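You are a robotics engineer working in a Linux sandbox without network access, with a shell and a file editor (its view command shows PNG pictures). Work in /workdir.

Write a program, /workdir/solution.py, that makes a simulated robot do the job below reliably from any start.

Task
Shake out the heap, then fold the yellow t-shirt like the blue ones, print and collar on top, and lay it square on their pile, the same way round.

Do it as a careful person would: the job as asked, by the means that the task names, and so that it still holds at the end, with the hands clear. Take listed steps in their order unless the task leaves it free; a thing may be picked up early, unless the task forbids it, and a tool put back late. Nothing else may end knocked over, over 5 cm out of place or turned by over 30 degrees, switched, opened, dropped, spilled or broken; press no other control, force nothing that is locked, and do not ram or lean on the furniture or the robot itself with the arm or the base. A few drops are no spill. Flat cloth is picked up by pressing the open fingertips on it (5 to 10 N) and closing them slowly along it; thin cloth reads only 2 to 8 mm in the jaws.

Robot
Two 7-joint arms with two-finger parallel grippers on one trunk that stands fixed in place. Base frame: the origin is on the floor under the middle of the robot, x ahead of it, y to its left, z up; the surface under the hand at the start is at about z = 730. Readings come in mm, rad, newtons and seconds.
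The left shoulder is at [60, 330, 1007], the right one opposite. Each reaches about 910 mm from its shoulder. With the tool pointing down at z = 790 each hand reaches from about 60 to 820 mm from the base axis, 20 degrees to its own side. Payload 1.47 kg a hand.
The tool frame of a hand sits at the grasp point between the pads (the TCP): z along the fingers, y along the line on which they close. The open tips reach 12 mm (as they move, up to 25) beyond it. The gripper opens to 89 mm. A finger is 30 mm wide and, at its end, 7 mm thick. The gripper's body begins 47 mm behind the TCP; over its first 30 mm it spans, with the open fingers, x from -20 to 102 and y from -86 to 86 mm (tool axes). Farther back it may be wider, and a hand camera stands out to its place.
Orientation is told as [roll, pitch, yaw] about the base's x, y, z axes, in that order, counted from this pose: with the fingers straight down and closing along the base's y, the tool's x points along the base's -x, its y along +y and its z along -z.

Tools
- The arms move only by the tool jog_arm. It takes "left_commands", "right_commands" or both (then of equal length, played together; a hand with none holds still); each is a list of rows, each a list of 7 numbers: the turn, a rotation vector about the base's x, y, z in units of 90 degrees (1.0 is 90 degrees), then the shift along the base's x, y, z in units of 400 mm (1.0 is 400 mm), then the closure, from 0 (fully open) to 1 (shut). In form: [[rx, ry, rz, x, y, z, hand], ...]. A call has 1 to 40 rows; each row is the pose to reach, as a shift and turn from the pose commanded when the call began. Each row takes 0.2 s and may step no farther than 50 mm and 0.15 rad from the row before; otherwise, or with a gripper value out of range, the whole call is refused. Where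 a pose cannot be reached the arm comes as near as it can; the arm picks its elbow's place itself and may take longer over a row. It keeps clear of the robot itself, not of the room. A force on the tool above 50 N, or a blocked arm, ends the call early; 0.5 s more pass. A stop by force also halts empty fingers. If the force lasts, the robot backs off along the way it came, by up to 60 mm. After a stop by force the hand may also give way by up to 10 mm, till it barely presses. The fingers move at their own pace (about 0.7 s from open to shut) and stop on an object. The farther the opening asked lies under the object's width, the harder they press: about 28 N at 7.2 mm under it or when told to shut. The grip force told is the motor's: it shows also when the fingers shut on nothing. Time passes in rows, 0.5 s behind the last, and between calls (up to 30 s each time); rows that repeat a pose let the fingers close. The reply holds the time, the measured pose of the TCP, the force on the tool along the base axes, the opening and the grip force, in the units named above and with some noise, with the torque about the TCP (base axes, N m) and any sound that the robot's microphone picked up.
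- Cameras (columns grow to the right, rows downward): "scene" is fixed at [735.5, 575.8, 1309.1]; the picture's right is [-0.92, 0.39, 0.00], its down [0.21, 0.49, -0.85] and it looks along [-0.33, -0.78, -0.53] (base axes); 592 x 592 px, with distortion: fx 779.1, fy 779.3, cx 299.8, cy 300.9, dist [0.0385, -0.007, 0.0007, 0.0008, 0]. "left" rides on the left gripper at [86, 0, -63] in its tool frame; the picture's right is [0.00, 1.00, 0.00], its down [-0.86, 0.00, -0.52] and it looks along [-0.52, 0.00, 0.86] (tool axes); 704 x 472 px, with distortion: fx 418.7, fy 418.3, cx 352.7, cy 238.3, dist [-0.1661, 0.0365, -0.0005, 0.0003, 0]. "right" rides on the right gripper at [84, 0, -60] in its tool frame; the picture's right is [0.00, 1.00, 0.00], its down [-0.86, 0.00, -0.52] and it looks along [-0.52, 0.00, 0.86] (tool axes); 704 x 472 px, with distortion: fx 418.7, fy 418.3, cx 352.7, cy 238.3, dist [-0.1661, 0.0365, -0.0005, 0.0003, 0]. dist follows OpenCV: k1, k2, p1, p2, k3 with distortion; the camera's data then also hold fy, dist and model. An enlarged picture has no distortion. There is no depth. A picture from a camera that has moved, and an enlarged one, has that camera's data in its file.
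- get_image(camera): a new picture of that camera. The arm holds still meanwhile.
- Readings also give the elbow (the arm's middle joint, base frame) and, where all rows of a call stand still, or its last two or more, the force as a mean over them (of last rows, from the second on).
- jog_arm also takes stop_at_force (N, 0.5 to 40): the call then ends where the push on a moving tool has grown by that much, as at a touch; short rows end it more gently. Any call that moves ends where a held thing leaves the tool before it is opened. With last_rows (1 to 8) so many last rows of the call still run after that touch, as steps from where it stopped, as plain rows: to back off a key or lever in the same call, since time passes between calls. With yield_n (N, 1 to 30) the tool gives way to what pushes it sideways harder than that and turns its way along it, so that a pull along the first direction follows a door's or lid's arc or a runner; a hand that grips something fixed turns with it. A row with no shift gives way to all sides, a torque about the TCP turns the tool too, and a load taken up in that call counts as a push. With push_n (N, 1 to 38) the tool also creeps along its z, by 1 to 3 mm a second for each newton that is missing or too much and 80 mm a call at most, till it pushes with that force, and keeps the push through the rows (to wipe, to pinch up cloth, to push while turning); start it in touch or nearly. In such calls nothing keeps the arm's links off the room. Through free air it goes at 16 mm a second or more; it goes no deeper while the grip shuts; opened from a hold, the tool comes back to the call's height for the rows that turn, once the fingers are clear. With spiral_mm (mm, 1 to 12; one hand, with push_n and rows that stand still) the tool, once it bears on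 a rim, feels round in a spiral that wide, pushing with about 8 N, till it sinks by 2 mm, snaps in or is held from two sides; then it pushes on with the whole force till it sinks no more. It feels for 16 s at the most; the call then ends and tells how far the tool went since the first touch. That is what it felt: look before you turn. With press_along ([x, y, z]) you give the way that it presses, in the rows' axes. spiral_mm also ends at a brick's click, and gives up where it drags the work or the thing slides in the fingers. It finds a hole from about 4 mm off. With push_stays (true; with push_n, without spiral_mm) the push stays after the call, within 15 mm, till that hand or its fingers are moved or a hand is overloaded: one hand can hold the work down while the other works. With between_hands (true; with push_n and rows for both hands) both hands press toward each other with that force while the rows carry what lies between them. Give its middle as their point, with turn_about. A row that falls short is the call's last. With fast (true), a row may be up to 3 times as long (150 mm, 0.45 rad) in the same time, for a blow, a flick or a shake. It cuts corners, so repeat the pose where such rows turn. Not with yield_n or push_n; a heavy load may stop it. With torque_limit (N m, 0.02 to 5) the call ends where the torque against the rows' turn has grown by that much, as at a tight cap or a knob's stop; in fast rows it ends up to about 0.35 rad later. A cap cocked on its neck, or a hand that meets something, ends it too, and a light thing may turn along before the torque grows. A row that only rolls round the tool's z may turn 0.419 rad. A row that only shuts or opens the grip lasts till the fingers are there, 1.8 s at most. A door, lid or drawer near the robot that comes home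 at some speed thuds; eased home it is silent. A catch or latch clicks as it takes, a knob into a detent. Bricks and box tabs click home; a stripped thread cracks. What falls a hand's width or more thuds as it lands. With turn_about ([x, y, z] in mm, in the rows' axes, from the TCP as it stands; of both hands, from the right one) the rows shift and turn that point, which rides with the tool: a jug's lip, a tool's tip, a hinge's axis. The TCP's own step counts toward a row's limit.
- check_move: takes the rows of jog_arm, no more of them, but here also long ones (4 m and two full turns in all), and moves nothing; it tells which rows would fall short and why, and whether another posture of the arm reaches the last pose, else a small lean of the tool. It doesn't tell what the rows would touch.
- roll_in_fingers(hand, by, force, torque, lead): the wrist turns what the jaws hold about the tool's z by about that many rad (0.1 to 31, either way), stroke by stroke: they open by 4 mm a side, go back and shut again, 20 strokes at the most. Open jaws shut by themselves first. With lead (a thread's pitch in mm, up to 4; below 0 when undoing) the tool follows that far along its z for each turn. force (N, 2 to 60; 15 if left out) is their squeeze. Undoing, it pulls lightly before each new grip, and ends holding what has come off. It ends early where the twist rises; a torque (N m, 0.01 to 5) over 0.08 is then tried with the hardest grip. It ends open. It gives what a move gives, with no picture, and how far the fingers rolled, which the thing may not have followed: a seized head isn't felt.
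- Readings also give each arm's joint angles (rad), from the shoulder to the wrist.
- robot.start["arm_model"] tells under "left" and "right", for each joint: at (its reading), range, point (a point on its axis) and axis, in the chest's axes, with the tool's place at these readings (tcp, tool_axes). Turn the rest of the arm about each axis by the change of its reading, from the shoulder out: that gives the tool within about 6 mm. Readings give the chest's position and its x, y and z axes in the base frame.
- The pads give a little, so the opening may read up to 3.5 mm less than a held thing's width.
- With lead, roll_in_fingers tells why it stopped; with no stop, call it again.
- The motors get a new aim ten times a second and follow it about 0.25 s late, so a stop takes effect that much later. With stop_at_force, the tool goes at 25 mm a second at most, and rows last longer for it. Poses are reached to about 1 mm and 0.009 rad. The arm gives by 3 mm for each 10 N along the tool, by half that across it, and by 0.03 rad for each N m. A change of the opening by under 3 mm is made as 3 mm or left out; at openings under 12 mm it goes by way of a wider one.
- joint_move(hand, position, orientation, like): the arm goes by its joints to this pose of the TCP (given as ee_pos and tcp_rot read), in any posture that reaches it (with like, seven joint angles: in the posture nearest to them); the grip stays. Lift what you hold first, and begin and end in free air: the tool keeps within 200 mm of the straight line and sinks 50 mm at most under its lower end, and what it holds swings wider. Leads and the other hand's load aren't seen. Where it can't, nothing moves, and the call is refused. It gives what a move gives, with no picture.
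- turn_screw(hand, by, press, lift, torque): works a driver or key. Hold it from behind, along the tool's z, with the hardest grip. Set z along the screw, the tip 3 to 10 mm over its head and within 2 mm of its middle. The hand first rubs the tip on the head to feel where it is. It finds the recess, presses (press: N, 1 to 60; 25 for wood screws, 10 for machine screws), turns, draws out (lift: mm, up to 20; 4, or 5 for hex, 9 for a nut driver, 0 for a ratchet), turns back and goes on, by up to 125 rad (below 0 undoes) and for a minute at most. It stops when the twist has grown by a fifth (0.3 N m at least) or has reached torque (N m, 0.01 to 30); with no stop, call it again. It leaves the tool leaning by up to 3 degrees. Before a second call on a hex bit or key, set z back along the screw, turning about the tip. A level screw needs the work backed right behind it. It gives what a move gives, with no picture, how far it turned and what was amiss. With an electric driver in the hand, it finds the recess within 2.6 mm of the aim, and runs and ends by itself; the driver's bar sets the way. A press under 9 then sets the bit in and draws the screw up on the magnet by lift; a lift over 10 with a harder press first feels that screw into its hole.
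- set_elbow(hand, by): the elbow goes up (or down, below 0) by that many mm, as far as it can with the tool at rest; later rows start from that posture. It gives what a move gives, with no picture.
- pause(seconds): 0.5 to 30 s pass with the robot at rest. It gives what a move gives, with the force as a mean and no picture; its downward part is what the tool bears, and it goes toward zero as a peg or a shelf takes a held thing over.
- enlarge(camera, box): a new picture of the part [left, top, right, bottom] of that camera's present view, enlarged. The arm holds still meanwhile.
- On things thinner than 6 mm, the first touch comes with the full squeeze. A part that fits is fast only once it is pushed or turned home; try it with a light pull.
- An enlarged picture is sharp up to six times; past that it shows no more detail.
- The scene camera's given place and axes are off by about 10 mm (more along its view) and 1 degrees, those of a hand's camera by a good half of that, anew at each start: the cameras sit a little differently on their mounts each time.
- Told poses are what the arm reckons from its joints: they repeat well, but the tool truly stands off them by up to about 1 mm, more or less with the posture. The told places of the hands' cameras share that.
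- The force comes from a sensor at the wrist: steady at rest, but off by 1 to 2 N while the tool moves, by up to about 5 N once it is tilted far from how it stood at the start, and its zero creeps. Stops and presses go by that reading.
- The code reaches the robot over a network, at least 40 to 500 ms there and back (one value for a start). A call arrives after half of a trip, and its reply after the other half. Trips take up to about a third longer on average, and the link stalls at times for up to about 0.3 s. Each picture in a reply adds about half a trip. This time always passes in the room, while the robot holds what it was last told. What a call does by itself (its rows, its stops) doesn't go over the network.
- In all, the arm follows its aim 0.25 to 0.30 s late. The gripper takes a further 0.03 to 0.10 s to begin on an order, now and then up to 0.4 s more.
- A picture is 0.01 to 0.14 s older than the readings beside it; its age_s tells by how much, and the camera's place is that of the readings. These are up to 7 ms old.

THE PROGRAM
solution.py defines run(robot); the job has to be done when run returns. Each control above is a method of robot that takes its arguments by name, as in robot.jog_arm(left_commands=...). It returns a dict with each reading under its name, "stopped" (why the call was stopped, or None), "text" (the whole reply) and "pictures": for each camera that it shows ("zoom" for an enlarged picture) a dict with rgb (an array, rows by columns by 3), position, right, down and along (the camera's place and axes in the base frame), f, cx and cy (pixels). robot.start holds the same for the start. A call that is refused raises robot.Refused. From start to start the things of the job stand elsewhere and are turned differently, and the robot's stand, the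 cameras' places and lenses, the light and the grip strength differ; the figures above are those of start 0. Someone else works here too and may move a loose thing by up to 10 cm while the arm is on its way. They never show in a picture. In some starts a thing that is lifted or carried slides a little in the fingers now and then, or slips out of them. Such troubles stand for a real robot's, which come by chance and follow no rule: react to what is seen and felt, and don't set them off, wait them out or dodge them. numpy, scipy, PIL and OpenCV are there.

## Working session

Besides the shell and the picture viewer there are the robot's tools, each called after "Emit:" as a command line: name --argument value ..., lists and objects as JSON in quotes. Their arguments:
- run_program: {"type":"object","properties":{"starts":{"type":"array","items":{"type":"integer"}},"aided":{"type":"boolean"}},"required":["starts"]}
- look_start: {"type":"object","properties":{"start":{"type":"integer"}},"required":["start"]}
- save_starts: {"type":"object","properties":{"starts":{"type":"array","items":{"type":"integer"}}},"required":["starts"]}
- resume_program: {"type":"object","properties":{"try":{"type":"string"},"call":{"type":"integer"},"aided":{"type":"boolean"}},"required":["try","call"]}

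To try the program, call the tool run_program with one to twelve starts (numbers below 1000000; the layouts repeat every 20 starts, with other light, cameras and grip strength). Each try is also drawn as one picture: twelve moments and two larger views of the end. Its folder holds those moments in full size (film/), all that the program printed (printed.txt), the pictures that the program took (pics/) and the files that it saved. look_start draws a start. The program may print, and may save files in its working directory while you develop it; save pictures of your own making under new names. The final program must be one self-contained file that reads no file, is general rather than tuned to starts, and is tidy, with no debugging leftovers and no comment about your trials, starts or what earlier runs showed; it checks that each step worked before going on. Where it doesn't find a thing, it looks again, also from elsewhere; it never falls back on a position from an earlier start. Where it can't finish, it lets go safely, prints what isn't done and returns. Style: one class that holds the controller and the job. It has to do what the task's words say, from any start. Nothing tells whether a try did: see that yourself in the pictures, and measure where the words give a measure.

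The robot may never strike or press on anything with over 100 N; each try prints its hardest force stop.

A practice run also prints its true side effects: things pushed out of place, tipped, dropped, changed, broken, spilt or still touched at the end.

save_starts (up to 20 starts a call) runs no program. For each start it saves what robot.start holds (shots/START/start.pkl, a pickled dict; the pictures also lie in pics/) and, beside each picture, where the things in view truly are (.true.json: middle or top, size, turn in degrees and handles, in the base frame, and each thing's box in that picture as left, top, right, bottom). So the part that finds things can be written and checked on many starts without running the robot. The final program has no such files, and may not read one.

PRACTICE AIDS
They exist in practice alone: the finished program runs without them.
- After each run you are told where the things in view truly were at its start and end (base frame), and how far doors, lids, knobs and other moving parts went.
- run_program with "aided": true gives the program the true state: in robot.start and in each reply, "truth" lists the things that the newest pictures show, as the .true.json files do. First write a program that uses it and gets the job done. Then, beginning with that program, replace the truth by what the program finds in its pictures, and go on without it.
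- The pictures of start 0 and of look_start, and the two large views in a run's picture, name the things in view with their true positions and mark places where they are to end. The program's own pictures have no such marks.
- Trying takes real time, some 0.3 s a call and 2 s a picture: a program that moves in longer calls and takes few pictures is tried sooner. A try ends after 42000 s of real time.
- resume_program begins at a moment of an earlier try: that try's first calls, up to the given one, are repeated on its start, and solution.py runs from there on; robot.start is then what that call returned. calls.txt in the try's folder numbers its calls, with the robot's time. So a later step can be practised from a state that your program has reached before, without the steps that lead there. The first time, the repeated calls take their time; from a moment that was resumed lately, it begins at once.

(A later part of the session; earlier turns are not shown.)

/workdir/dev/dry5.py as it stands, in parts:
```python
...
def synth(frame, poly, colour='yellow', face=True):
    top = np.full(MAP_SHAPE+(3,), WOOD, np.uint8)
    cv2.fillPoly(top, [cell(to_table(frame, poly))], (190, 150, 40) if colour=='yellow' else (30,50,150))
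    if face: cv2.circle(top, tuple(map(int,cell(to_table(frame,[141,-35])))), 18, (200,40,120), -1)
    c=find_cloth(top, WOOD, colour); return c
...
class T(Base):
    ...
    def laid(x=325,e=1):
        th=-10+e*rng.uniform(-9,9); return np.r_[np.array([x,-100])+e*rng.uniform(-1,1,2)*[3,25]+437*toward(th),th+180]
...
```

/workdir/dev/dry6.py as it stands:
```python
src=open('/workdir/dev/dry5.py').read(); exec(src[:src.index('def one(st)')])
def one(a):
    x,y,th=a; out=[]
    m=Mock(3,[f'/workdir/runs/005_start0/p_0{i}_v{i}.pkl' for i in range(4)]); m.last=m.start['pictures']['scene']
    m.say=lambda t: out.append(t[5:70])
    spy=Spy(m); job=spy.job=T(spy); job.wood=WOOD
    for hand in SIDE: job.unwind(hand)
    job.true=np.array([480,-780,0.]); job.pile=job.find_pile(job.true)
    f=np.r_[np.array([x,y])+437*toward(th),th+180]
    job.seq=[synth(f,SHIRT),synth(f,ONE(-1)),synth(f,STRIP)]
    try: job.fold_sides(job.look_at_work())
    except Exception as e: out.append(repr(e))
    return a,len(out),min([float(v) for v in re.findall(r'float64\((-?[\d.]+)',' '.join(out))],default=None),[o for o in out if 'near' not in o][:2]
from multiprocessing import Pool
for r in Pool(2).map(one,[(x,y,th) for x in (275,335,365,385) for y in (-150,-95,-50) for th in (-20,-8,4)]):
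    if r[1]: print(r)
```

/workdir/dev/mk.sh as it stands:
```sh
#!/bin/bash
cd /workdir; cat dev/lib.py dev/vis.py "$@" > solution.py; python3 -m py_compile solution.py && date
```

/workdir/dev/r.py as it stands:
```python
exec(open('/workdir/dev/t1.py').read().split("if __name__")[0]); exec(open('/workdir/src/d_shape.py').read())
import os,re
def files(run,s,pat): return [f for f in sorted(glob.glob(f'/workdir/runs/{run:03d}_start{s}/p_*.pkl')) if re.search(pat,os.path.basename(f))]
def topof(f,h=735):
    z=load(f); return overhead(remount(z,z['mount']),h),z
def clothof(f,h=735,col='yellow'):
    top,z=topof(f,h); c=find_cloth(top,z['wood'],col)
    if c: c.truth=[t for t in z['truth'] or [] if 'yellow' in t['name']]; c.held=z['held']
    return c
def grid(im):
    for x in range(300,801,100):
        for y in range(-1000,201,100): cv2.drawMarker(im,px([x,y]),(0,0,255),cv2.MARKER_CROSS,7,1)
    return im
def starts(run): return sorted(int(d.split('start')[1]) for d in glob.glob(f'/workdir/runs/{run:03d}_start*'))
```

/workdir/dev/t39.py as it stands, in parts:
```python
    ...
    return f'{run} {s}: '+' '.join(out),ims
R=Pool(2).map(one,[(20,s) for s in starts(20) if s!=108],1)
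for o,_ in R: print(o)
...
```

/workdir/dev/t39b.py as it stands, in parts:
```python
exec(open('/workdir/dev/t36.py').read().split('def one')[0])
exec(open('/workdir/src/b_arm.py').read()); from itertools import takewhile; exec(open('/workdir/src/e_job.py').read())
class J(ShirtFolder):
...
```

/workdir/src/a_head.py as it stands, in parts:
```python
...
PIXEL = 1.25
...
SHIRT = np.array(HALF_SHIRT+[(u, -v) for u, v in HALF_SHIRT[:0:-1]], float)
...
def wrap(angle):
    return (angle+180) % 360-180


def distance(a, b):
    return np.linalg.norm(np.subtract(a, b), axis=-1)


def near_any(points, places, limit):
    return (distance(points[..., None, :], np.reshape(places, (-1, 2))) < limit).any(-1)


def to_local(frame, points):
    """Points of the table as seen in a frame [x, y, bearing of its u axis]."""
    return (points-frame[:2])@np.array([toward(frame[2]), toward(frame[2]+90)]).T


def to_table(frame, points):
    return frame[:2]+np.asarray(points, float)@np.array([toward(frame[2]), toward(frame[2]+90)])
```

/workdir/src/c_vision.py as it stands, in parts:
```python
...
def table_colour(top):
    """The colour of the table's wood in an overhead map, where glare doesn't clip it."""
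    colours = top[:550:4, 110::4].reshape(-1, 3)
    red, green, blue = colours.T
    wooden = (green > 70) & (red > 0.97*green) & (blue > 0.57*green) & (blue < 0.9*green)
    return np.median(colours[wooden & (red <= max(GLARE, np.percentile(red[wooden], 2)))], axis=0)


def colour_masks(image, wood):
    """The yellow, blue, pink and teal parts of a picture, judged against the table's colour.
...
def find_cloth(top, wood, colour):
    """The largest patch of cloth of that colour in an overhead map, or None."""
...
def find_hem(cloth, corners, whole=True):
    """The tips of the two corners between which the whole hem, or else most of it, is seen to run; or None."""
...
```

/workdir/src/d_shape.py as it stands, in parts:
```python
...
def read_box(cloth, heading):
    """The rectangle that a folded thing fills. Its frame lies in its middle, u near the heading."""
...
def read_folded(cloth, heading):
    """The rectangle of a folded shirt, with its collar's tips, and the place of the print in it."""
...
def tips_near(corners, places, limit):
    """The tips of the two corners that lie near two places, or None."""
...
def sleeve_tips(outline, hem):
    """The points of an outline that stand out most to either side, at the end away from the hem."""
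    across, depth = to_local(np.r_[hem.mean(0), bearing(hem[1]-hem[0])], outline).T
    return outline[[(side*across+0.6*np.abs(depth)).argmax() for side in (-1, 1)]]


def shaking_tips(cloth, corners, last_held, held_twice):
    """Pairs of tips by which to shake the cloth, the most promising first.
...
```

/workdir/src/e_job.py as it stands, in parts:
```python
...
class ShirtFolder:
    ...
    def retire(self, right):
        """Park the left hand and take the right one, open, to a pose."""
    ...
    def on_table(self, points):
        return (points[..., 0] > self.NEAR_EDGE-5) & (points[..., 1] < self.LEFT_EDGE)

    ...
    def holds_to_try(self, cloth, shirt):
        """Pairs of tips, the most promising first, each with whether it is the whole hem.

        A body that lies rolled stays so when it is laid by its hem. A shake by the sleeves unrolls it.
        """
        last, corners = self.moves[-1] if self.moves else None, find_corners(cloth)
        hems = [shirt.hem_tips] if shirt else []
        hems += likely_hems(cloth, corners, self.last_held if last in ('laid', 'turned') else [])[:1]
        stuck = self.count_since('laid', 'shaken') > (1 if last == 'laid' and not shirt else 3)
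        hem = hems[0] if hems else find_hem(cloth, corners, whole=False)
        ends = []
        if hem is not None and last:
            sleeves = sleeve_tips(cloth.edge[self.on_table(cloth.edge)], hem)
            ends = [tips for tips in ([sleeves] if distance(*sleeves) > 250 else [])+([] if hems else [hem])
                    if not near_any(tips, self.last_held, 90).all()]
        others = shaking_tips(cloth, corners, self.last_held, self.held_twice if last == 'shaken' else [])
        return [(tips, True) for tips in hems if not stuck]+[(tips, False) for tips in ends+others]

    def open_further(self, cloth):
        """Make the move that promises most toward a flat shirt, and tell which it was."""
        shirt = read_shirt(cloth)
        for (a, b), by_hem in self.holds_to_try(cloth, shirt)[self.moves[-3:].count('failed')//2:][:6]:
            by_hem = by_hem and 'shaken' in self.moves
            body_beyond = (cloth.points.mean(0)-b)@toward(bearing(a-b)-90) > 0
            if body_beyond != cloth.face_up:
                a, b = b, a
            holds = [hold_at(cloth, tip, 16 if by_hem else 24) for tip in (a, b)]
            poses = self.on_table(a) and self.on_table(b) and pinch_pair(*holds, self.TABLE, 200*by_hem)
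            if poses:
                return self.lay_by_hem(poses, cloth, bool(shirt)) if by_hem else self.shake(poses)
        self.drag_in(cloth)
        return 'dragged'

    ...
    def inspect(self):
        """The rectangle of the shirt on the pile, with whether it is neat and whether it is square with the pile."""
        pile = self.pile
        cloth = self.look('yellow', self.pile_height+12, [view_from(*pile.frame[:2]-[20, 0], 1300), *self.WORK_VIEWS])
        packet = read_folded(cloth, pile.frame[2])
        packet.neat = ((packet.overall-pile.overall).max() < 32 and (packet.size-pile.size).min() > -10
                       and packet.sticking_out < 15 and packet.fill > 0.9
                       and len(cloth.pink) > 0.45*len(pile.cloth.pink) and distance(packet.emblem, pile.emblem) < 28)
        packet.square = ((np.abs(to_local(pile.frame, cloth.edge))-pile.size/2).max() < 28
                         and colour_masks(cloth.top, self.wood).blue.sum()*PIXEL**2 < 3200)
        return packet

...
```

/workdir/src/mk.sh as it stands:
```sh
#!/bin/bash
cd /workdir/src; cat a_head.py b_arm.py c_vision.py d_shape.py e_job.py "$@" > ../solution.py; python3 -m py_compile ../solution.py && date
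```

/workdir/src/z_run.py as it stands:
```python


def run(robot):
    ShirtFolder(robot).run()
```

View /workdir/v/a.png

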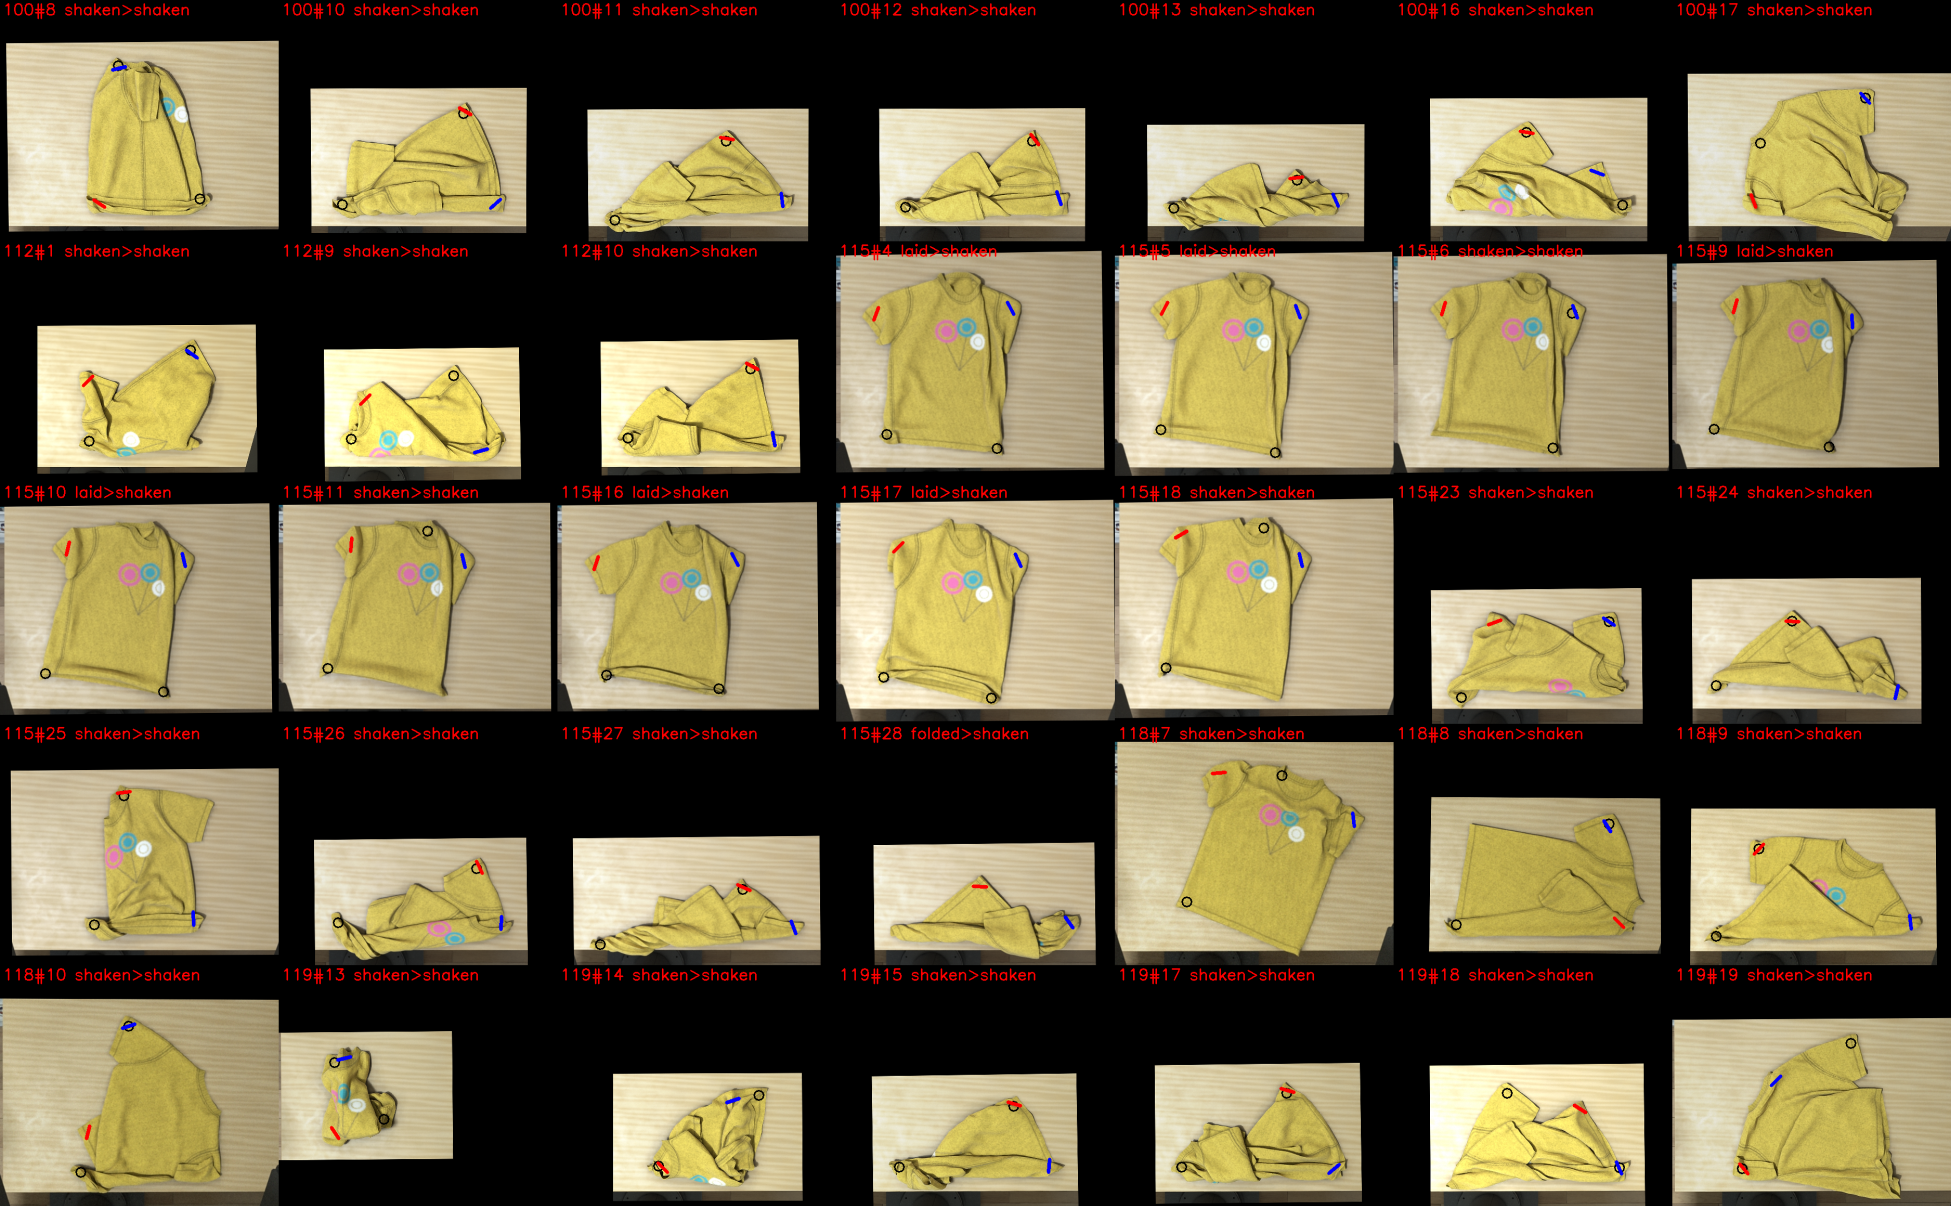

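```bash
cd /workdir/src; python3 - <<'E'
s=open('e_job.py').read()
i=s.index("        hem = hems[0] if hems else find_hem"); j=s.index('    def open_further')
s=s[:i]+'''        pairs = shaking_tips(cloth, corners, self.last_held, self.held_twice if last == 'shaken' else [])
        end = sleeve_tips(cloth.edge[self.on_table(cloth.edge)], hems[0]) if hems else find_hem(cloth, corners, False)
        if last and end is not None and not near_any(end, self.last_held, 90).all():
            pairs.insert(0, end)
        return [(tips, True) for tips in hems if not stuck]+[(tips, False) for tips in pairs]

'''+s[j:]
s=s.replace("find_hem(cloth, corners, False)","find_hem(cloth, corners, whole=False)")
open('e_job.py','w').write(s)
E
cd ../dev; sed -e 's/\[(20,s) for s in starts(20) if s!=108\]/[(r,s) for r in (19,20) for s in starts(r) if s!=108]/' t39.py > t39b.py; python3 t39b.py; sed -n '/def holds_to_try/,/def laid_shirt/p' ../src/e_job.py
```

```text
19 3: = = = = = = = =
19 4: = = = = = =
19 5: = = = = = = =
19 6: = = = = = = =
19 9: = = = =
19 10: = = = =
19 13: = = = =
19 14: = = = =
19 15: = = = = #4:laid>shaken #5:laid>shaken #6:shaken>shaken = = = = = =
19 16: = = = = #4:shaken>drawn back #5:shaken>shaken #6:shaken>shaken #7:shaken>shaken = = = =
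19 18: = = = = = =
19 19: = = = #3:shaken>folded = #5:laid>smoothed #6:shaken>smoothed = = = =
20 100: = = = = = = = = #8:shaken>shaken = #10:shaken>shaken #11:shaken>shaken #12:shaken>shaken #13:shaken>shaken = = #16:shaken>shaken #17:shaken>shaken = = =
20 101: = #1:folded>hem = = = = = = =
20 102: = = = = = = = =
20 107: = = = = = = = = =
20 111: = = = = = = = = =
20 112: = = = = = = = = = #9:shaken>shaken #10:shaken>shaken = = = = = = = = = = = = = = = =
20 115: = = = = #4:laid>shaken #5:laid>shaken #6:shaken>shaken = = #9:laid>shaken #10:laid>shaken #11:shaken>shaken = = = = #16:laid>shaken #17:laid>shaken #18:shaken>shaken = = = = #23:shaken>shaken #24:shaken>shaken #25:shaken>shaken #26:shaken>shaken #27:shaken>shaken #28:folded>shaken
20 116: = = = = = =
20 117: = = = = = = = =
20 118: = = = = = = = #7:shaken>shaken #8:shaken>shaken #9:shaken>shaken #10:shaken>shaken = = = = = =
20 119: = = = = = = = = = = = = = #13:shaken>shaken #14:shaken>shaken #15:shaken>shaken = #17:shaken>shaken #18:shaken>shaken #19:shaken>shaken = = =
45
    def holds_to_try(self, cloth, shirt):
        """Pairs of tips, the most promising first, each with whether it is the whole hem.

        A body that lies rolled stays so when it is laid by its hem. A shake by the sleeves unrolls it.
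        """
        last, corners = self.moves[-1] if self.moves else None, find_corners(cloth)
        hems = [shirt.hem_tips] if shirt else []
        hems += likely_hems(cloth, corners, self.last_held if last in ('laid', 'turned') else [])[:1]
        stuck = self.count_since('laid', 'shaken') > (1 if last == 'laid' and not shirt else 3)
        pairs = shaking_tips(cloth, corners, self.last_held, self.held_twice if last == 'shaken' else [])
        end = sleeve_tips(cloth.edge[self.on_table(cloth.edge)], hems[0]) if hems else find_hem(cloth, corners, whole=False)
        if last and end is not None and not near_any(end, self.last_held, 90).all():
            pairs.insert(0, end)
        return [(tips, True) for tips in hems if not stuck]+[(tips, False) for tips in pairs]

    def open_further(self, cloth):
        """Make the move that promises most toward a flat shirt, and tell which it was."""
        shirt = read_shirt(cloth)
        for (a, b), by_hem in self.holds_to_try(cloth, shirt)[self.moves[-3:].count('failed')//2:][:6]:
            by_hem = by_hem and 'shaken' in self.moves
            body_beyond = (cloth.points.mean(0)-b)@toward(bearing(a-b)-90) > 0
            if body_beyond != cloth.face_up:
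                a, b = b, a
            holds = [hold_at(cloth, tip, 16 if by_hem else 24) for tip in (a, b)]
            poses = self.on_table(a) and self.on_table(b) and pinch_pair(*holds, self.TABLE, 200*by_hem)
            if poses:
                return self.lay_by_hem(poses, cloth, bool(shirt)) if by_hem else self.shake(poses)
        self.drag_in(cloth)
        return 'dragged'

    def laid_shirt(self, cloth):
```

```bash
cd /workdir/dev; cat > t42.py <<'E'
exec(open('/workdir/dev/r.py').read())
def prev(f):
    d=os.path.dirname(f); n=int(os.path.basename(f)[2:5]); return glob.glob(f'{d}/p_{n-1:03d}_*')[0]
def cl(f,h,col): return find_cloth(topof(f,h)[0],table_colour(topof(prev(f),h)[0]),col)
for f in files(20,108,'zoom_find_pile'): c=cl(f,778,'blue'); print('pile',len(c.pink),len(c.printed))
for k,f in enumerate(files(20,108,'zoom_lay_flat')):
    c=cl(f,735,'yellow'); print(k,round(c.area/1000),len(c.pink),len(c.printed),end=' | ')
print()
for r in (19,20):
  for s in starts(r):
    for f in files(r,s,'zoom_inspect'):
        p=cl([g for g in files(r,s,'zoom_find_pile') if g<f][-1],778,'blue'); c=cl(f,794,'yellow')
        pile=max((read_box(p,h) for h in (0,90)),key=lambda b:b.size[0]); pile=read_folded(p,wrap(pile.frame[2]+180*(to_local(pile.frame,p.printed.mean(0))[0]>0)))
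        k=read_folded(c,pile.frame[2])
        print(r,s,'pile',len(p.pink),len(p.printed),'packet',len(c.pink),len(c.printed),'over',k.overall-pile.overall,'size',k.size-pile.size,f'out {k.sticking_out:.0f} fill {k.fill:.2f} emb',k.emblem-pile.emblem,'prn',to_local(k.frame,c.printed).mean(0)-to_local(pile.frame,p.printed).mean(0),f'sq {(np.abs(to_local(pile.frame,c.edge))-pile.size/2).max():.0f}')
E
python3 t42.py
```

```text
pile 1605 2426
pile 1559 2423
pile 1602 2436
pile 1575 2310
0 28 0 40 | 1 102 521 1094 | 2 125 0 0 | 3 93 0 0 | 4 100 0 0 | 5 62 0 0 | 6 107 0 0 | 7 101 525 1160 | 8 112 0 602 | 9 98 668 1320 | 10 104 0 0 | 11 86 397 1053 | 12 101 0 0 | 13 101 854 1622 | 14 104 712 1425 | 15 73 567 1042 | 16 102 0 0 | 17 82 49 317 | 18 113 0 0 | 19 108 0 0 | 20 81 0 0 | 21 111 528 1222 | 22 79 0 0 | 23 105 0 0 | 24 132 0 0 | 25 109 502 1188 | 26 114 0 0 | 27 99 201 793 | 28 90 585 1252 | Traceback (most recent call last):
  File "/workdir/dev/t42.py", line 13, in <module>
    pile=max((read_box(p,h) for h in (0,90)),key=lambda b:b.size[0]); pile=read_folded(p,wrap(pile.frame[2]+180*(to_local(pile.frame,p.printed.mean(0))[0]>0)))
                                                                           ~~~~~~~~~~~^^^^^^^^^^^^^^^^^^^^^^^^^^^^^^^^^^^^^^^^^^^^^^^^^^^^^^^^^^^^^^^^^^^^^^^^^
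  File "<string>", line 58, in read_folded
NameError: name 'moved_along' is not defined
```

```bash
cd /workdir/dev; sed -i "1s/$/; exec(open('\/workdir\/src\/b_arm.py').read())/" t42.py; grep -n "def moved_along" ../src/*.py; python3 t42.py | tail -n +6
```

```text
../src/b_arm.py:141:def moved_along(frame, length):
19 3 pile 1630 2440 packet 1004 1775 over [13.9  1.9] size [13.6 -7.6] out 9 fill 1.00 emb [ 9.4 -9.6] prn [ 12.1 -13.2] sq 7
19 3 pile 1630 2440 packet 793 1050 over [15.5  9.9] size [13.2  4.7] out 4 fill 0.94 emb [ -6.9 -27. ] prn [ -6.  -20.8] sq 27
19 3 pile 1630 2440 packet 1005 1775 over [14.3  1.8] size [13.7 -7.5] out 9 fill 1.00 emb [ 9.1 -9.7] prn [ 11.9 -13.3] sq 7
19 3 pile 1630 2440 packet 795 1041 over [15.   9.9] size [13.8  4.5] out 4 fill 0.94 emb [ -6.6 -26.8] prn [ -5.8 -20.3] sq 27
19 4 pile 1613 2337 packet 968 1824 over [10.1 10. ] size [9.4 4.8] out 6 fill 1.00 emb [12.7 -3. ] prn [ 14.7 -10.3] sq 9Traceback (most recent call last):
  File "/workdir/dev/t42.py", line 14, in <module>
    k=read_folded(c,pile.frame[2])
  File "<string>", line 56, in read_folded
  File "<string>", line 40, in read_box
AttributeError: 'NoneType' object has no attribute 'edge'
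```

```bash
cd /workdir/dev; sed -i "s/for r in (19,20)/for r in (20,)/" t42.py; python3 t42.py | tail -n +6
```

```text
20 100 pile 1630 2445 packet 962 1788 over [12.7 21.1] size [12.4 12.1] out 7 fill 0.99 emb [11.2  5.1] prn [14.6 -0.7] sq 16
20 100 pile 1639 2429 packet 1004 1812 over [16.7 17.6] size [15.4 11.4] out 7 fill 0.98 emb [ 3.  -5.3] prn [  5.8 -10.2] sq 12
20 101 pile 1635 2403 packet 963 1794 over [15.3 15.8] size [15.1 13.8] out 2 fill 0.99 emb [11.3 -2.3] prn [14.1 -8.4] sq 12
20 102 pile 1640 2352 packet 973 1809 over [16.1 12.3] size [16.2  5.1] out 6 fill 0.99 emb [ 7.8 -4.5] prn [ 10.9 -11.4] sq 16
20 107 pile 1641 2415 packet 976 1792 over [18.4 18. ] size [17.6  6.4] out 11 fill 1.01 emb [ 9.3 -8.1] prn [ 12.1 -13.9] sq 17
20 111 pile 1602 2299 packet 947 1736 over [18.  19.9] size [17.1 17.7] out 3 fill 0.97 emb [16.1 -9.2] prn [ 19.  -15.1] sq 16
20 112 pile 1605 2296 packet 999 1832 over [21.5 27.4] size [17.3 22.4] out 6 fill 0.97 emb [ 1.1 -7.2] prn [  5.3 -13.5] sq 33
20 112 pile 1603 2326 packet 960 1772 over [22.1 28.8] size [19.8 22.9] out 6 fill 0.96 emb [ 3.4 -8.5] prn [  7.9 -13.7] sq 30
20 112 pile 1613 2354 packet 996 1815 over [14.8 19.1] size [14.3  9.2] out 7 fill 0.99 emb [  4.3 -11.4] prn [  7.2 -17.2] sq 16
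20 116 pile 1605 2409 packet 1008 1841 over [14.9 18.1] size [13.7 14. ] out 6 fill 1.00 emb [11.4 -2.4] prn [14.4 -7.5] sq 16
20 117 pile 1631 2403 packet 879 1721 over [16.4 18.5] size [13.3 12.7] out 6 fill 0.97 emb [10.4  0.2] prn [12.  -6.9] sq 19
20 118 pile 1635 2443 packet 1000 1820 over [20.5 26.1] size [20.7 11.7] out 11 fill 1.00 emb [18.4 -6.1] prn [ 20.1 -11.6] sq 17
20 119 pile 1657 2466 packet 956 1796 over [17.5 21.3] size [15.7 10.6] out 7 fill 0.99 emb [  9.5 -10.4] prn [ 12.8 -16.1] sq 22
20 119 pile 1649 2477 packet 1025 1868 over [17.  18.3] size [12.9  7.3] out 9 fill 1.00 emb [ 3.6 -7.8] prn [  6.9 -12.9] sq 11
20 119 pile 1641 2407 packet 1009 1852 over [16.2 21.5] size [15.2 12.1] out 9 fill 0.98 emb [  8.9 -13.9] prn [ 12.6 -19.5] sq 22
```

```bash
cd /workdir/src; python3 - <<'E'
s=open('e_job.py').read()
old=s[s.index("        packet.neat = ("):s.index("        return packet")]
new='''        bleached = len(cloth.pink) < 200        # by glare; the rest of the print has to show all the same
        packet.neat = ((packet.overall-pile.overall).max() < 32 and (packet.size-pile.size).min() > -10
                       and packet.sticking_out < 15 and packet.fill > 0.9
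                       and len(cloth.printed) > (0.2 if bleached else 0.45)*len(pile.cloth.printed)
                       and (bleached or distance(packet.emblem, pile.emblem) < 28))
        packet.square = ((np.abs(to_local(pile.frame, cloth.edge))-pile.size/2).max() < 30
                         and colour_masks(cloth.top, self.wood).blue.sum()*PIXEL**2 < 3200)
'''
s=s.replace(old,new)
open('e_job.py','w').write(s)
E
./mk.sh y_dbg.py z_run.py; cd ../dev; cat dry5.py | head -80; timeout 500 python3 dry5.py 0 1 2>&1 | tail -30
```

```text
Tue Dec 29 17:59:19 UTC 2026
import sys; sys.path.insert(0,'/workdir/dev')
from mock import *
import cv2, json, time, re, traceback
os.makedirs('/tmp/mock',exist_ok=True); os.chdir('/tmp/mock'); open('log.txt','w')
exec(compile(open('/workdir/solution.py').read(),'solution.py','exec'))
WOOD = np.array([170., 150, 110])
def cell(p): return np.int32(((MAP_CORNER-p)/PIXEL)[..., ::-1].round())
def synth(frame, poly, colour='yellow', face=True):
    top = np.full(MAP_SHAPE+(3,), WOOD, np.uint8)
    cv2.fillPoly(top, [cell(to_table(frame, poly))], (190, 150, 40) if colour=='yellow' else (30,50,150))
    if face: cv2.circle(top, tuple(map(int,cell(to_table(frame,[141,-35])))), 18, (200,40,120), -1)
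    c=find_cloth(top, WOOD, colour); return c
w,h=88,82
ONE=lambda s: np.array([(8,0),(0,48),(30,w),(437,h)]+[(u,-v) for u,v in HALF_SHIRT[:0:-1]], float)*[1,s]
STRIP=np.array([(8,0),(0,48),(20,w),(437,h),(437,-h),(20,-w),(0,-48)], float)
PACK=np.array([(8,0),(0,48),(10,w),(216,w),(216,-w),(10,-w),(0,-48)], float)
def clothof(f,h=735):
    z=pickle.load(open(f,'rb')); return find_cloth(overhead(remount(z,z['mount']),h),z['wood'],'yellow')
_rs=read_shirt
def read_shirt(c):
    s=_rs(c)
    if s and s.shortest<420: s.roughness=.08
    return s
Base=globals().get('Trial',ShirtFolder)
class T(Base):
    MOST_FOLDS=2
    def holds(s,h): return s.opening[h]==0
    def look(s,colour,height,views):
        s.retire(views[0]); who=sys._getframe(1).f_code.co_name
        top=np.r_[to_table(s.true,[108,0]),s.true[2]+180]
        if colour=='blue': return synth(top,PACK,'blue')
        if who=='inspect': return synth(top+np.r_[s.errs.pop(0),0,0],PACK)
        if who=='return_pile': return synth(top,PACK)
        c=s.seq.pop(0)
        return synth(top,PACK) if c is None else c
    def slide_board(s,a,b): super().slide_board(a,b); s.true=np.array(b,float)
    def front_faces_away(s,m): super().front_faces_away(m); return s.away.pop(0)
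    def put_down(s): print('put_down', traceback.format_exc().strip().split('\n')[-1]); super().put_down()
def one(st):
    m=Mock(st,[f'/workdir/runs/005_start0/p_0{i}_v{i}.pkl' for i in range(4)]); m.last=m.start['pictures']['scene']
    m.say=lambda t,m=m,seen=set():(m.calls in seen) or (seen.add(m.calls),print(st,t[:130],[f.name for f in traceback.extract_stack() if f.filename=='solution.py'][-9:-4]))
    spy=Spy(m); job=spy.job=T(spy); job.wood=WOOD
    for hand in SIDE: job.unwind(hand)
    rng=np.random.default_rng(st)
    job.true=np.array([480,-780,rng.uniform(-30,30)]); job.pile=job.find_pile(job.true); print(st,'pile',job.pile.frame,job.pile.size,job.pile.emblem)
    def laid(x=325,e=1):
        th=-10+e*rng.uniform(-9,9); return np.r_[np.array([x,-100])+e*rng.uniform(-1,1,2)*[3,25]+437*toward(th),th+180]
    f1=laid(); f2=np.r_[np.array([520,20])-437*toward(80),80]; f3=laid(365); f4=laid(279); f5=laid(290); f6=laid(230)
    seq=lambda f:[synth(f,SHIRT),synth(f,ONE(-1)),synth(f,STRIP),synth(f,STRIP)]
    heap=clothof(sorted(glob.glob(f'/workdir/runs/015_start{[3,0,12,5,1,4][st%6]}/p_*zoom_lay_flat.pkl'))[0])
    job.seq=[heap,synth(f1,SHIRT,face=False),synth(f2,SHIRT),synth(f3,np.minimum(SHIRT,[395,999])),synth(f5,np.minimum(SHIRT,[415,999])),synth(f6,np.minimum(SHIRT,[380,999]))]+seq(f3)+[None,heap]+seq(f4)
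    job.away=[False,True,True]; job.errs=[35,5,5,5,5,5]; job.k=0; job.GRIPS=(A,B)[st%2] if 'VARIANTS' in globals() else job.GRIPS
    global find_hem
    def find_hem(cloth,corners):
        if cloth.area<120000: return None
        e=to_table(fit_shirt(cloth),[[437,158],[437,-158]]); return set(distance(np.array([c.tip for c in corners])[:,None],e).argmin(0))
    job.get_ready=job.measure_pile=lambda:None
    job.run(); print(st,job.moves,round(m.t),'s',m.calls,'calls')
from multiprocessing import Pool
Pool(2).map(one,list(map(int,sys.argv[1:])))
    result = (True, func(*args, **kwds))
                    ~~~~^^^^^^^^^^^^^^^
    return list(map(*args))
  File "/workdir/dev/dry5.py", line 58, in one
    job.run(); print(st,job.moves,round(m.t),'s',m.calls,'calls')
    ~~~~~~~^^
  File "solution.py", line 1160, in run
  File "solution.py", line 1134, in fold_and_stack
  File "solution.py", line 967, in lay_flat
  File "solution.py", line 956, in spread
  File "solution.py", line 920, in open_further
  File "solution.py", line 912, in holds_to_try
TypeError: find_hem() got an unexpected keyword argument 'whole'
"""

The above exception was the direct cause of the following exception:

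Traceback (most recent call last):
  File "/workdir/dev/dry5.py", line 60, in <module>
    Pool(2).map(one,list(map(int,sys.argv[1:])))
    ~~~~~~~~~~~^^^^^^^^^^^^^^^^^^^^^^^^^^^^^^^^^
TypeError: find_hem() got an unexpected keyword argument 'whole'
0 pile [ 479.9 -780.     8.4] [215.9 175.9] [-32.6  35.1]
1 pile [ 479.9 -779.9    0.8] [216.1 175.1] [-33.2  35.3]
```

```bash
cd /workdir/dev; python3 - <<'E'
s=open('dry5.py').read()
s=s.replace("def find_hem(cloth,corners):","def find_hem(cloth,corners,whole=True):")
s=s.replace("return set(distance(np.array([c.tip for c in corners])[:,None],e).argmin(0))","return tips_near(corners,e,200)")
open('dry5.py','w').write(s)
t=s[:s.index("    f1=laid()")]+'''    for k in range(4):
        f=laid(350); poly=SHIRT if k%2 else np.clip(SHIRT,[-9,-170],[999,200]); c=synth(f,poly); job.moves=['shaken']+4*['laid']; job.last_held=list(to_table(f,[[420,140],[420,-140]]))
        job.retire(job.WORK_VIEWS[0]); sh=job.shake
        job.shake=lambda p:(print(st,k,{h:q.round() for h,q in p.items()}),sh(p))[1]
        try: print(job.open_further(c), job.held_twice)
        except RuntimeError as e: print('FAIL',e)
        del job.shake
from multiprocessing import Pool
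Pool(2).map(one,list(map(int,sys.argv[1:])))
'''
open('dry6.py','w').write(t)
E
timeout 280 python3 dry5.py 0 1 2>&1 | tail -30; timeout 280 python3 dry6.py 0 1 2 3 2>&1 | tail -60
```

```text
0 pile [ 479.9 -780.     8.4] [215.9 175.9] [-32.6  35.1]
put_down NoneType: None
0 ['shaken', 'turned', 'laid', 'smoothed', 'smoothed', 'drawn back', 'folded', 'shaken', 'folded'] 355 s 147 calls
1 pile [ 479.9 -779.9    0.8] [216.1 175.1] [-33.2  35.3]
put_down NoneType: None
1 ['shaken', 'turned', 'laid', 'smoothed', 'smoothed', 'drawn back', 'folded', 'shaken', 'folded'] 354 s 147 calls
```

```bash
cd /workdir/dev; tail -15 dry6.py; timeout 280 python3 dry6.py 0 1; echo rc $?
```

```text
    spy=Spy(m); job=spy.job=T(spy); job.wood=WOOD
    for hand in SIDE: job.unwind(hand)
    rng=np.random.default_rng(st)
    job.true=np.array([480,-780,rng.uniform(-30,30)]); job.pile=job.find_pile(job.true); print(st,'pile',job.pile.frame,job.pile.size,job.pile.emblem)
    def laid(x=325,e=1):
        th=-10+e*rng.uniform(-9,9); return np.r_[np.array([x,-100])+e*rng.uniform(-1,1,2)*[3,25]+437*toward(th),th+180]
    for k in range(4):
        f=laid(350); poly=SHIRT if k%2 else np.clip(SHIRT,[-9,-170],[999,200]); c=synth(f,poly); job.moves=['shaken']+4*['laid']; job.last_held=list(to_table(f,[[420,140],[420,-140]]))
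        job.retire(job.WORK_VIEWS[0]); sh=job.shake
        job.shake=lambda p:(print(st,k,{h:q.round() for h,q in p.items()}),sh(p))[1]
        try: print(job.open_further(c), job.held_twice)
        except RuntimeError as e: print('FAIL',e)
        del job.shake
from multiprocessing import Pool
Pool(2).map(one,list(map(int,sys.argv[1:])))
0 pile [ 479.9 -780.     8.4] [215.9 175.9] [-32.6  35.1]
0 0 {'left': array([710., -63., 739.,  26.,  32.,  16.]), 'right': array([ 616., -374.,  730.,  -80.,    0.,   -0.])}
shaken []
0 1 {'left': array([695.,  98., 730.,  62.,   0.,   0.]), 'right': array([ 660., -341.,  730.,  -79.,    0.,   -0.])}
shaken []
0 2 {'left': array([735.,   7., 736.,  25.,  22.,  10.]), 'right': array([ 652., -288.,  730.,  -72.,    0.,   -0.])}
shaken []
0 3 {'left': array([689., 101., 730.,  46.,   0.,   0.]), 'right': array([ 655., -329.,  730.,  -78.,    0.,   -0.])}
shaken []
1 pile [ 479.9 -779.9    0.8] [216.1 175.1] [-33.2  35.3]
1 0 {'left': array([726.,  35., 736.,  42.,  18.,  16.]), 'right': array([ 664., -265.,  730.,  -66.,    0.,   -0.])}
shaken []
1 1 {'left': array([723.,  62., 735.,  44.,  13.,  12.]), 'right': array([ 615., -376.,  730.,  -87.,    0.,   -0.])}
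shaken []
1 2 {'left': array([713., -50., 738.,  25.,  27.,  13.]), 'right': array([ 630., -362.,  730.,  -78.,    0.,   -0.])}
shaken []
1 3 {'left': array([ 695.,   82.,  730., -111.,   -0.,   -0.]), 'right': array([ 653., -361.,  730.,  -80.,    0.,   -0.])}
shaken []
rc 0
```

```bash
cd /workdir/dev; time timeout 500 python3 -u dry6.py 2 3; cd ../src; ./mk.sh y_dbg.py x_log.py; cp e_job.py ../dev/e_job_021.py; cp d_shape.py ../dev/d_shape_021.py; cp c_vision.py ../dev/c_vision_021.py; python3 -m pyflakes ../solution.py 2>&1 | head
```

```text
2 pile [ 479.8 -779.9  -14.4] [215.3 176.6] [-33.4  35.2]
3 pile [ 479.9 -780.1  -24.7] [216.  176.3] [-32.9  35.9]
2 0 {'left': array([733., -76., 739.,  14.,  35.,   9.]), 'right': array([ 624., -368.,  730.,  -79.,    0.,   -0.])}
3 0 {'left': array([726., -52., 738.,  16.,  29.,   8.]), 'right': array([ 619., -349.,  730.,  -79.,    0.,   -0.])}
shaken []
shaken []
2 1 {'left': array([710.,  63., 733.,  50.,   8.,   9.]), 'right': array([ 642., -382.,  730.,  -81.,    0.,   -0.])}
3 1 {'left': array([733.,  18., 736.,  27.,  21.,  11.]), 'right': array([ 594., -410.,  730.,  -89.,    0.,   -0.])}
shaken []
shaken []
2 2 {'left': array([712., -52., 738.,  25.,  27.,  13.]), 'right': array([ 601., -360.,  730.,  -83.,    0.,   -0.])}
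3 2 {'left': array([715., -70., 740.,  25.,  38.,  18.]), 'right': array([ 613., -379.,  730.,  -82.,    0.,   -0.])}
shaken []
shaken []
2 3 {'left': array([708.,  72., 732.,  50.,   4.,   5.]), 'right': array([ 635., -373.,  730.,  -84.,    0.,   -0.])}
3 3 {'left': array([719.,  52., 735.,  47.,  12.,  13.]), 'right': array([ 623., -388.,  730.,  -84.,    0.,   -0.])}
shaken []
shaken []
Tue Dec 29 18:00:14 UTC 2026
python3.13: No module named pyflakes
real	0m2.775s
user	0m4.979s
sys	0m0.177s
```

Emit:
run_program --starts '[108,201,303,304,305,306,309,310,313,314,315,335]'

```text
start 108: the program ran to its end; ended at 849 s after 367 calls; force stops 0; side effects: none; picture: runs/025_start108/film.png
truly, at the start (base frame, mm): yellow t-shirt middle [516.0, -171.0, 758.0], its own corners (two of the hem, then the upper outer ends) [[465.0, -212.0, 732.0], [553.0, -238.0, 732.0], [593.0, -229.0, 731.0], [423.0, -160.0, 731.0]], the middle of its top edge [590.0, -101.0, 732.0], 20% lying open
truly, at the end (base frame, mm): yellow t-shirt middle [512.0, -791.0, 795.0], its own corners (two of the hem, then the upper outer ends) [[543.0, -719.0, 793.0], [630.0, -800.0, 784.0], [532.0, -747.0, 799.0], [535.0, -758.0, 798.0]], the middle of its top edge [605.0, -727.0, 784.0], 30% lying open
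['shaken', 'shaken', 'shaken', 'turned', 'laid', 'smoothed', 'drawn back', 'smoothed', 'failed', 'shaken', 'shaken', 'laid', 'smoothed', 'drawn back', 'laid', 'folded', 'shaken', 'shaken', 'turned', 'laid', 'laid', 'laid', 'folded']

start 201: the program ran to its end; ended at 299 s after 142 calls; force stops 0; side effects: none; picture: runs/025_start201/film.png
truly, at the start (base frame, mm): yellow t-shirt middle [538.0, -153.0, 757.0], its own corners (two of the hem, then the upper outer ends) [[542.0, -144.0, 731.0], [496.0, -181.0, 731.0], [465.0, -205.0, 732.0], [610.0, -97.0, 731.0]], the middle of its top edge [431.0, -160.0, 733.0], 25% lying open
truly, at the end (base frame, mm): yellow t-shirt middle [516.0, -755.0, 795.0], its own corners (two of the hem, then the upper outer ends) [[557.0, -691.0, 801.0], [618.0, -744.0, 791.0], [534.0, -691.0, 796.0], [572.0, -727.0, 792.0]], the middle of its top edge [624.0, -722.0, 784.0], 28% lying open
['shaken', 'laid', 'smoothed', 'drawn back', 'laid', 'folded']

start 303: the program ran to its end; ended at 790 s after 319 calls; force stops 0; side effects: none; picture: runs/025_start303/film.png
truly, at the start (base frame, mm): yellow t-shirt middle [516.0, -151.0, 757.0], its own corners (two of the hem, then the upper outer ends) [[506.0, -145.0, 731.0], [537.0, -195.0, 731.0], [557.0, -230.0, 732.0], [469.0, -71.0, 731.0]], the middle of its top edge [507.0, -258.0, 733.0], 24% lying open
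truly, at the end (base frame, mm): yellow t-shirt middle [488.0, -731.0, 795.0], its own corners (two of the hem, then the upper outer ends) [[564.0, -692.0, 806.0], [557.0, -797.0, 783.0], [554.0, -694.0, 808.0], [552.0, -739.0, 791.0]], the middle of its top edge [597.0, -760.0, 787.0], 29% lying open
['shaken', 'laid', 'smoothed', 'folded', 'shaken', 'shaken', 'shaken', 'shaken', 'shaken', 'shaken', 'laid', 'smoothed', 'drawn back', 'laid', 'laid', 'laid', 'folded']

start 304: the program ran to its end; ended at 358 s after 165 calls; force stops 0; side effects: none; picture: runs/025_start304/film.png
truly, at the start (base frame, mm): yellow t-shirt middle [523.0, -148.0, 757.0], its own corners (two of the hem, then the upper outer ends) [[517.0, -139.0, 731.0], [522.0, -197.0, 731.0], [523.0, -238.0, 732.0], [518.0, -56.0, 731.0]], the middle of its top edge [467.0, -239.0, 733.0], 24% lying open
truly, at the end (base frame, mm): yellow t-shirt middle [520.0, -733.0, 795.0], its own corners (two of the hem, then the upper outer ends) [[587.0, -697.0, 802.0], [616.0, -733.0, 792.0], [563.0, -699.0, 810.0], [573.0, -723.0, 794.0]], the middle of its top edge [617.0, -685.0, 785.0], 29% lying open
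['shaken', 'failed', 'failed', 'shaken', 'shaken', 'laid', 'smoothed', 'folded']

start 305: the program ran to its end; ended at 464 s after 219 calls; force stops 0; side effects: none; picture: runs/025_start305/film.png
truly, at the start (base frame, mm): yellow t-shirt middle [509.0, -159.0, 757.0], its own corners (two of the hem, then the upper outer ends) [[499.0, -159.0, 731.0], [552.0, -183.0, 731.0], [588.0, -201.0, 732.0], [426.0, -119.0, 731.0]], the middle of its top edge [562.0, -252.0, 733.0], 24% lying open
truly, at the end (base frame, mm): yellow t-shirt middle [463.0, -796.0, 798.0], its own corners (two of the hem, then the upper outer ends) [[576.0, -779.0, 789.0], [509.0, -846.0, 786.0], [508.0, -815.0, 803.0], [498.0, -831.0, 798.0]], the middle of its top edge [567.0, -840.0, 784.0], 28% lying open
['shaken', 'laid', 'smoothed', 'drawn back', 'smoothed', 'drawn back', 'laid', 'laid', 'laid', 'shaken', 'laid', 'smoothed', 'laid', 'folded']

start 306: the program ran to its end; ended at 284 s after 136 calls; force stops 0; side effects: none; picture: runs/025_start306/film.png
truly, at the start (base frame, mm): yellow t-shirt middle [528.0, -148.0, 757.0], its own corners (two of the hem, then the upper outer ends) [[525.0, -138.0, 731.0], [512.0, -195.0, 731.0], [502.0, -234.0, 732.0], [550.0, -59.0, 731.0]], the middle of its top edge [447.0, -219.0, 733.0], 24% lying open
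truly, at the end (base frame, mm): yellow t-shirt middle [503.0, -772.0, 794.0], its own corners (two of the hem, then the upper outer ends) [[586.0, -713.0, 794.0], [581.0, -814.0, 790.0], [567.0, -744.0, 796.0], [551.0, -774.0, 790.0]], the middle of its top edge [613.0, -790.0, 784.0], 29% lying open
['shaken', 'laid', 'smoothed', 'laid', 'folded']

start 309: the program ran to its end; ended at 1015 s after 378 calls; force stops 0; side effects: none; picture: runs/025_start309/film.png
truly, at the start (base frame, mm): yellow t-shirt middle [515.0, -178.0, 757.0], its own corners (two of the hem, then the upper outer ends) [[513.0, -189.0, 731.0], [550.0, -143.0, 731.0], [576.0, -113.0, 732.0], [456.0, -249.0, 731.0]], the middle of its top edge [619.0, -151.0, 733.0], 24% lying open
truly, at the end (base frame, mm): yellow t-shirt middle [473.0, -183.0, 735.0], its own corners (two of the hem, then the upper outer ends) [[518.0, 46.0, 737.0], [358.0, -13.0, 744.0], [361.0, -356.0, 749.0], [733.0, -206.0, 739.0]], the middle of its top edge [524.0, -366.0, 732.0], 86% lying open
Not done: shaking out, folding and stacking the shirt, because the shirt doesn't come to lie flat.
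['shaken', 'shaken', 'shaken', 'shaken', 'shaken', 'laid', 'laid', 'shaken', 'failed', 'laid', 'smoothed', 'smoothed', 'drawn back', 'laid', 'folded', 'shaken', 'shaken', 'shaken', 'turned', 'laid', 'laid', 'shaken', 'turned', 'laid', 'shaken', 'shaken', 'shaken', 'shaken']

start 310: the program ran to its end; ended at 330 s after 157 calls; force stops 0; side effects: none; picture: runs/025_start310/film.png
truly, at the start (base frame, mm): yellow t-shirt middle [542.0, -161.0, 757.0], its own corners (two of the hem, then the upper outer ends) [[550.0, -154.0, 731.0], [492.0, -165.0, 731.0], [453.0, -171.0, 732.0], [632.0, -146.0, 731.0]], the middle of its top edge [445.0, -115.0, 733.0], 24% lying open
truly, at the end (base frame, mm): yellow t-shirt middle [482.0, -862.0, 794.0], its own corners (two of the hem, then the upper outer ends) [[546.0, -801.0, 790.0], [593.0, -908.0, 786.0], [540.0, -824.0, 801.0], [532.0, -865.0, 793.0]], the middle of its top edge [587.0, -821.0, 784.0], 30% lying open
['shaken', 'turned', 'laid', 'smoothed', 'drawn back', 'laid', 'folded']

start 313: the program ran to its end; ended at 373 s after 152 calls; force stops 0; side effects: none; picture: runs/025_start313/film.png
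truly, at the start (base frame, mm): yellow t-shirt middle [533.0, -150.0, 757.0], its own corners (two of the hem, then the upper outer ends) [[533.0, -139.0, 731.0], [504.0, -190.0, 731.0], [484.0, -225.0, 732.0], [579.0, -70.0, 731.0]], the middle of its top edge [435.0, -195.0, 733.0], 25% lying open
truly, at the end (base frame, mm): yellow t-shirt middle [520.0, -722.0, 795.0], its own corners (two of the hem, then the upper outer ends) [[596.0, -655.0, 788.0], [614.0, -724.0, 786.0], [549.0, -671.0, 800.0], [570.0, -715.0, 800.0]], the middle of its top edge [626.0, -699.0, 784.0], 28% lying open
['shaken', 'laid', 'smoothed', 'drawn back', 'smoothed', 'drawn back', 'laid', 'folded']

start 314: the program ran to its end; ended at 397 s after 175 calls; force stops 0; side effects: none; picture: runs/025_start314/film.png
truly, at the start (base frame, mm): yellow t-shirt middle [532.0, -181.0, 757.0], its own corners (two of the hem, then the upper outer ends) [[540.0, -188.0, 731.0], [519.0, -133.0, 731.0], [506.0, -95.0, 732.0], [563.0, -267.0, 731.0]], the middle of its top edge [560.0, -77.0, 733.0], 24% lying open
truly, at the end (base frame, mm): yellow t-shirt middle [501.0, -825.0, 796.0], its own corners (two of the hem, then the upper outer ends) [[569.0, -741.0, 786.0], [584.0, -843.0, 802.0], [548.0, -807.0, 808.0], [537.0, -808.0, 790.0]], the middle of its top edge [607.0, -797.0, 784.0], 29% lying open
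['shaken', 'turned', 'failed', 'shaken', 'shaken', 'shaken', 'turned', 'laid', 'folded']

start 315: the program ran to its end; ended at 336 s after 165 calls; force stops 0; side effects: none; picture: runs/025_start315/film.png
truly, at the start (base frame, mm): yellow t-shirt middle [518.0, -173.0, 758.0], its own corners (two of the hem, then the upper outer ends) [[482.0, -228.0, 732.0], [573.0, -227.0, 732.0], [608.0, -206.0, 731.0], [426.0, -190.0, 731.0]], the middle of its top edge [569.0, -85.0, 732.0], 20% lying open
truly, at the end (base frame, mm): yellow t-shirt middle [449.0, -760.0, 795.0], its own corners (two of the hem, then the upper outer ends) [[515.0, -748.0, 791.0], [527.0, -871.0, 786.0], [508.0, -739.0, 801.0], [474.0, -774.0, 794.0]], the middle of its top edge [558.0, -784.0, 784.0], 29% lying open
['failed', 'shaken', 'shaken', 'laid', 'smoothed', 'drawn back', 'laid', 'folded']

start 335: the program ran to its end; ended at 430 s after 180 calls; force stops 0; side effects: none; picture: runs/025_start335/film.png
truly, at the start (base frame, mm): yellow t-shirt middle [518.0, -173.0, 758.0], its own corners (two of the hem, then the upper outer ends) [[482.0, -228.0, 732.0], [574.0, -227.0, 732.0], [608.0, -206.0, 731.0], [426.0, -190.0, 731.0]], the middle of its top edge [569.0, -85.0, 732.0], 20% lying open
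truly, at the end (base frame, mm): yellow t-shirt middle [449.0, -758.0, 795.0], its own corners (two of the hem, then the upper outer ends) [[541.0, -748.0, 787.0], [529.0, -847.0, 791.0], [500.0, -726.0, 798.0], [489.0, -764.0, 788.0]], the middle of its top edge [557.0, -778.0, 784.0], 28% lying open
['shaken', 'shaken', 'laid', 'laid', 'shaken', 'laid', 'smoothed', 'drawn back', 'smoothed', 'folded']
```

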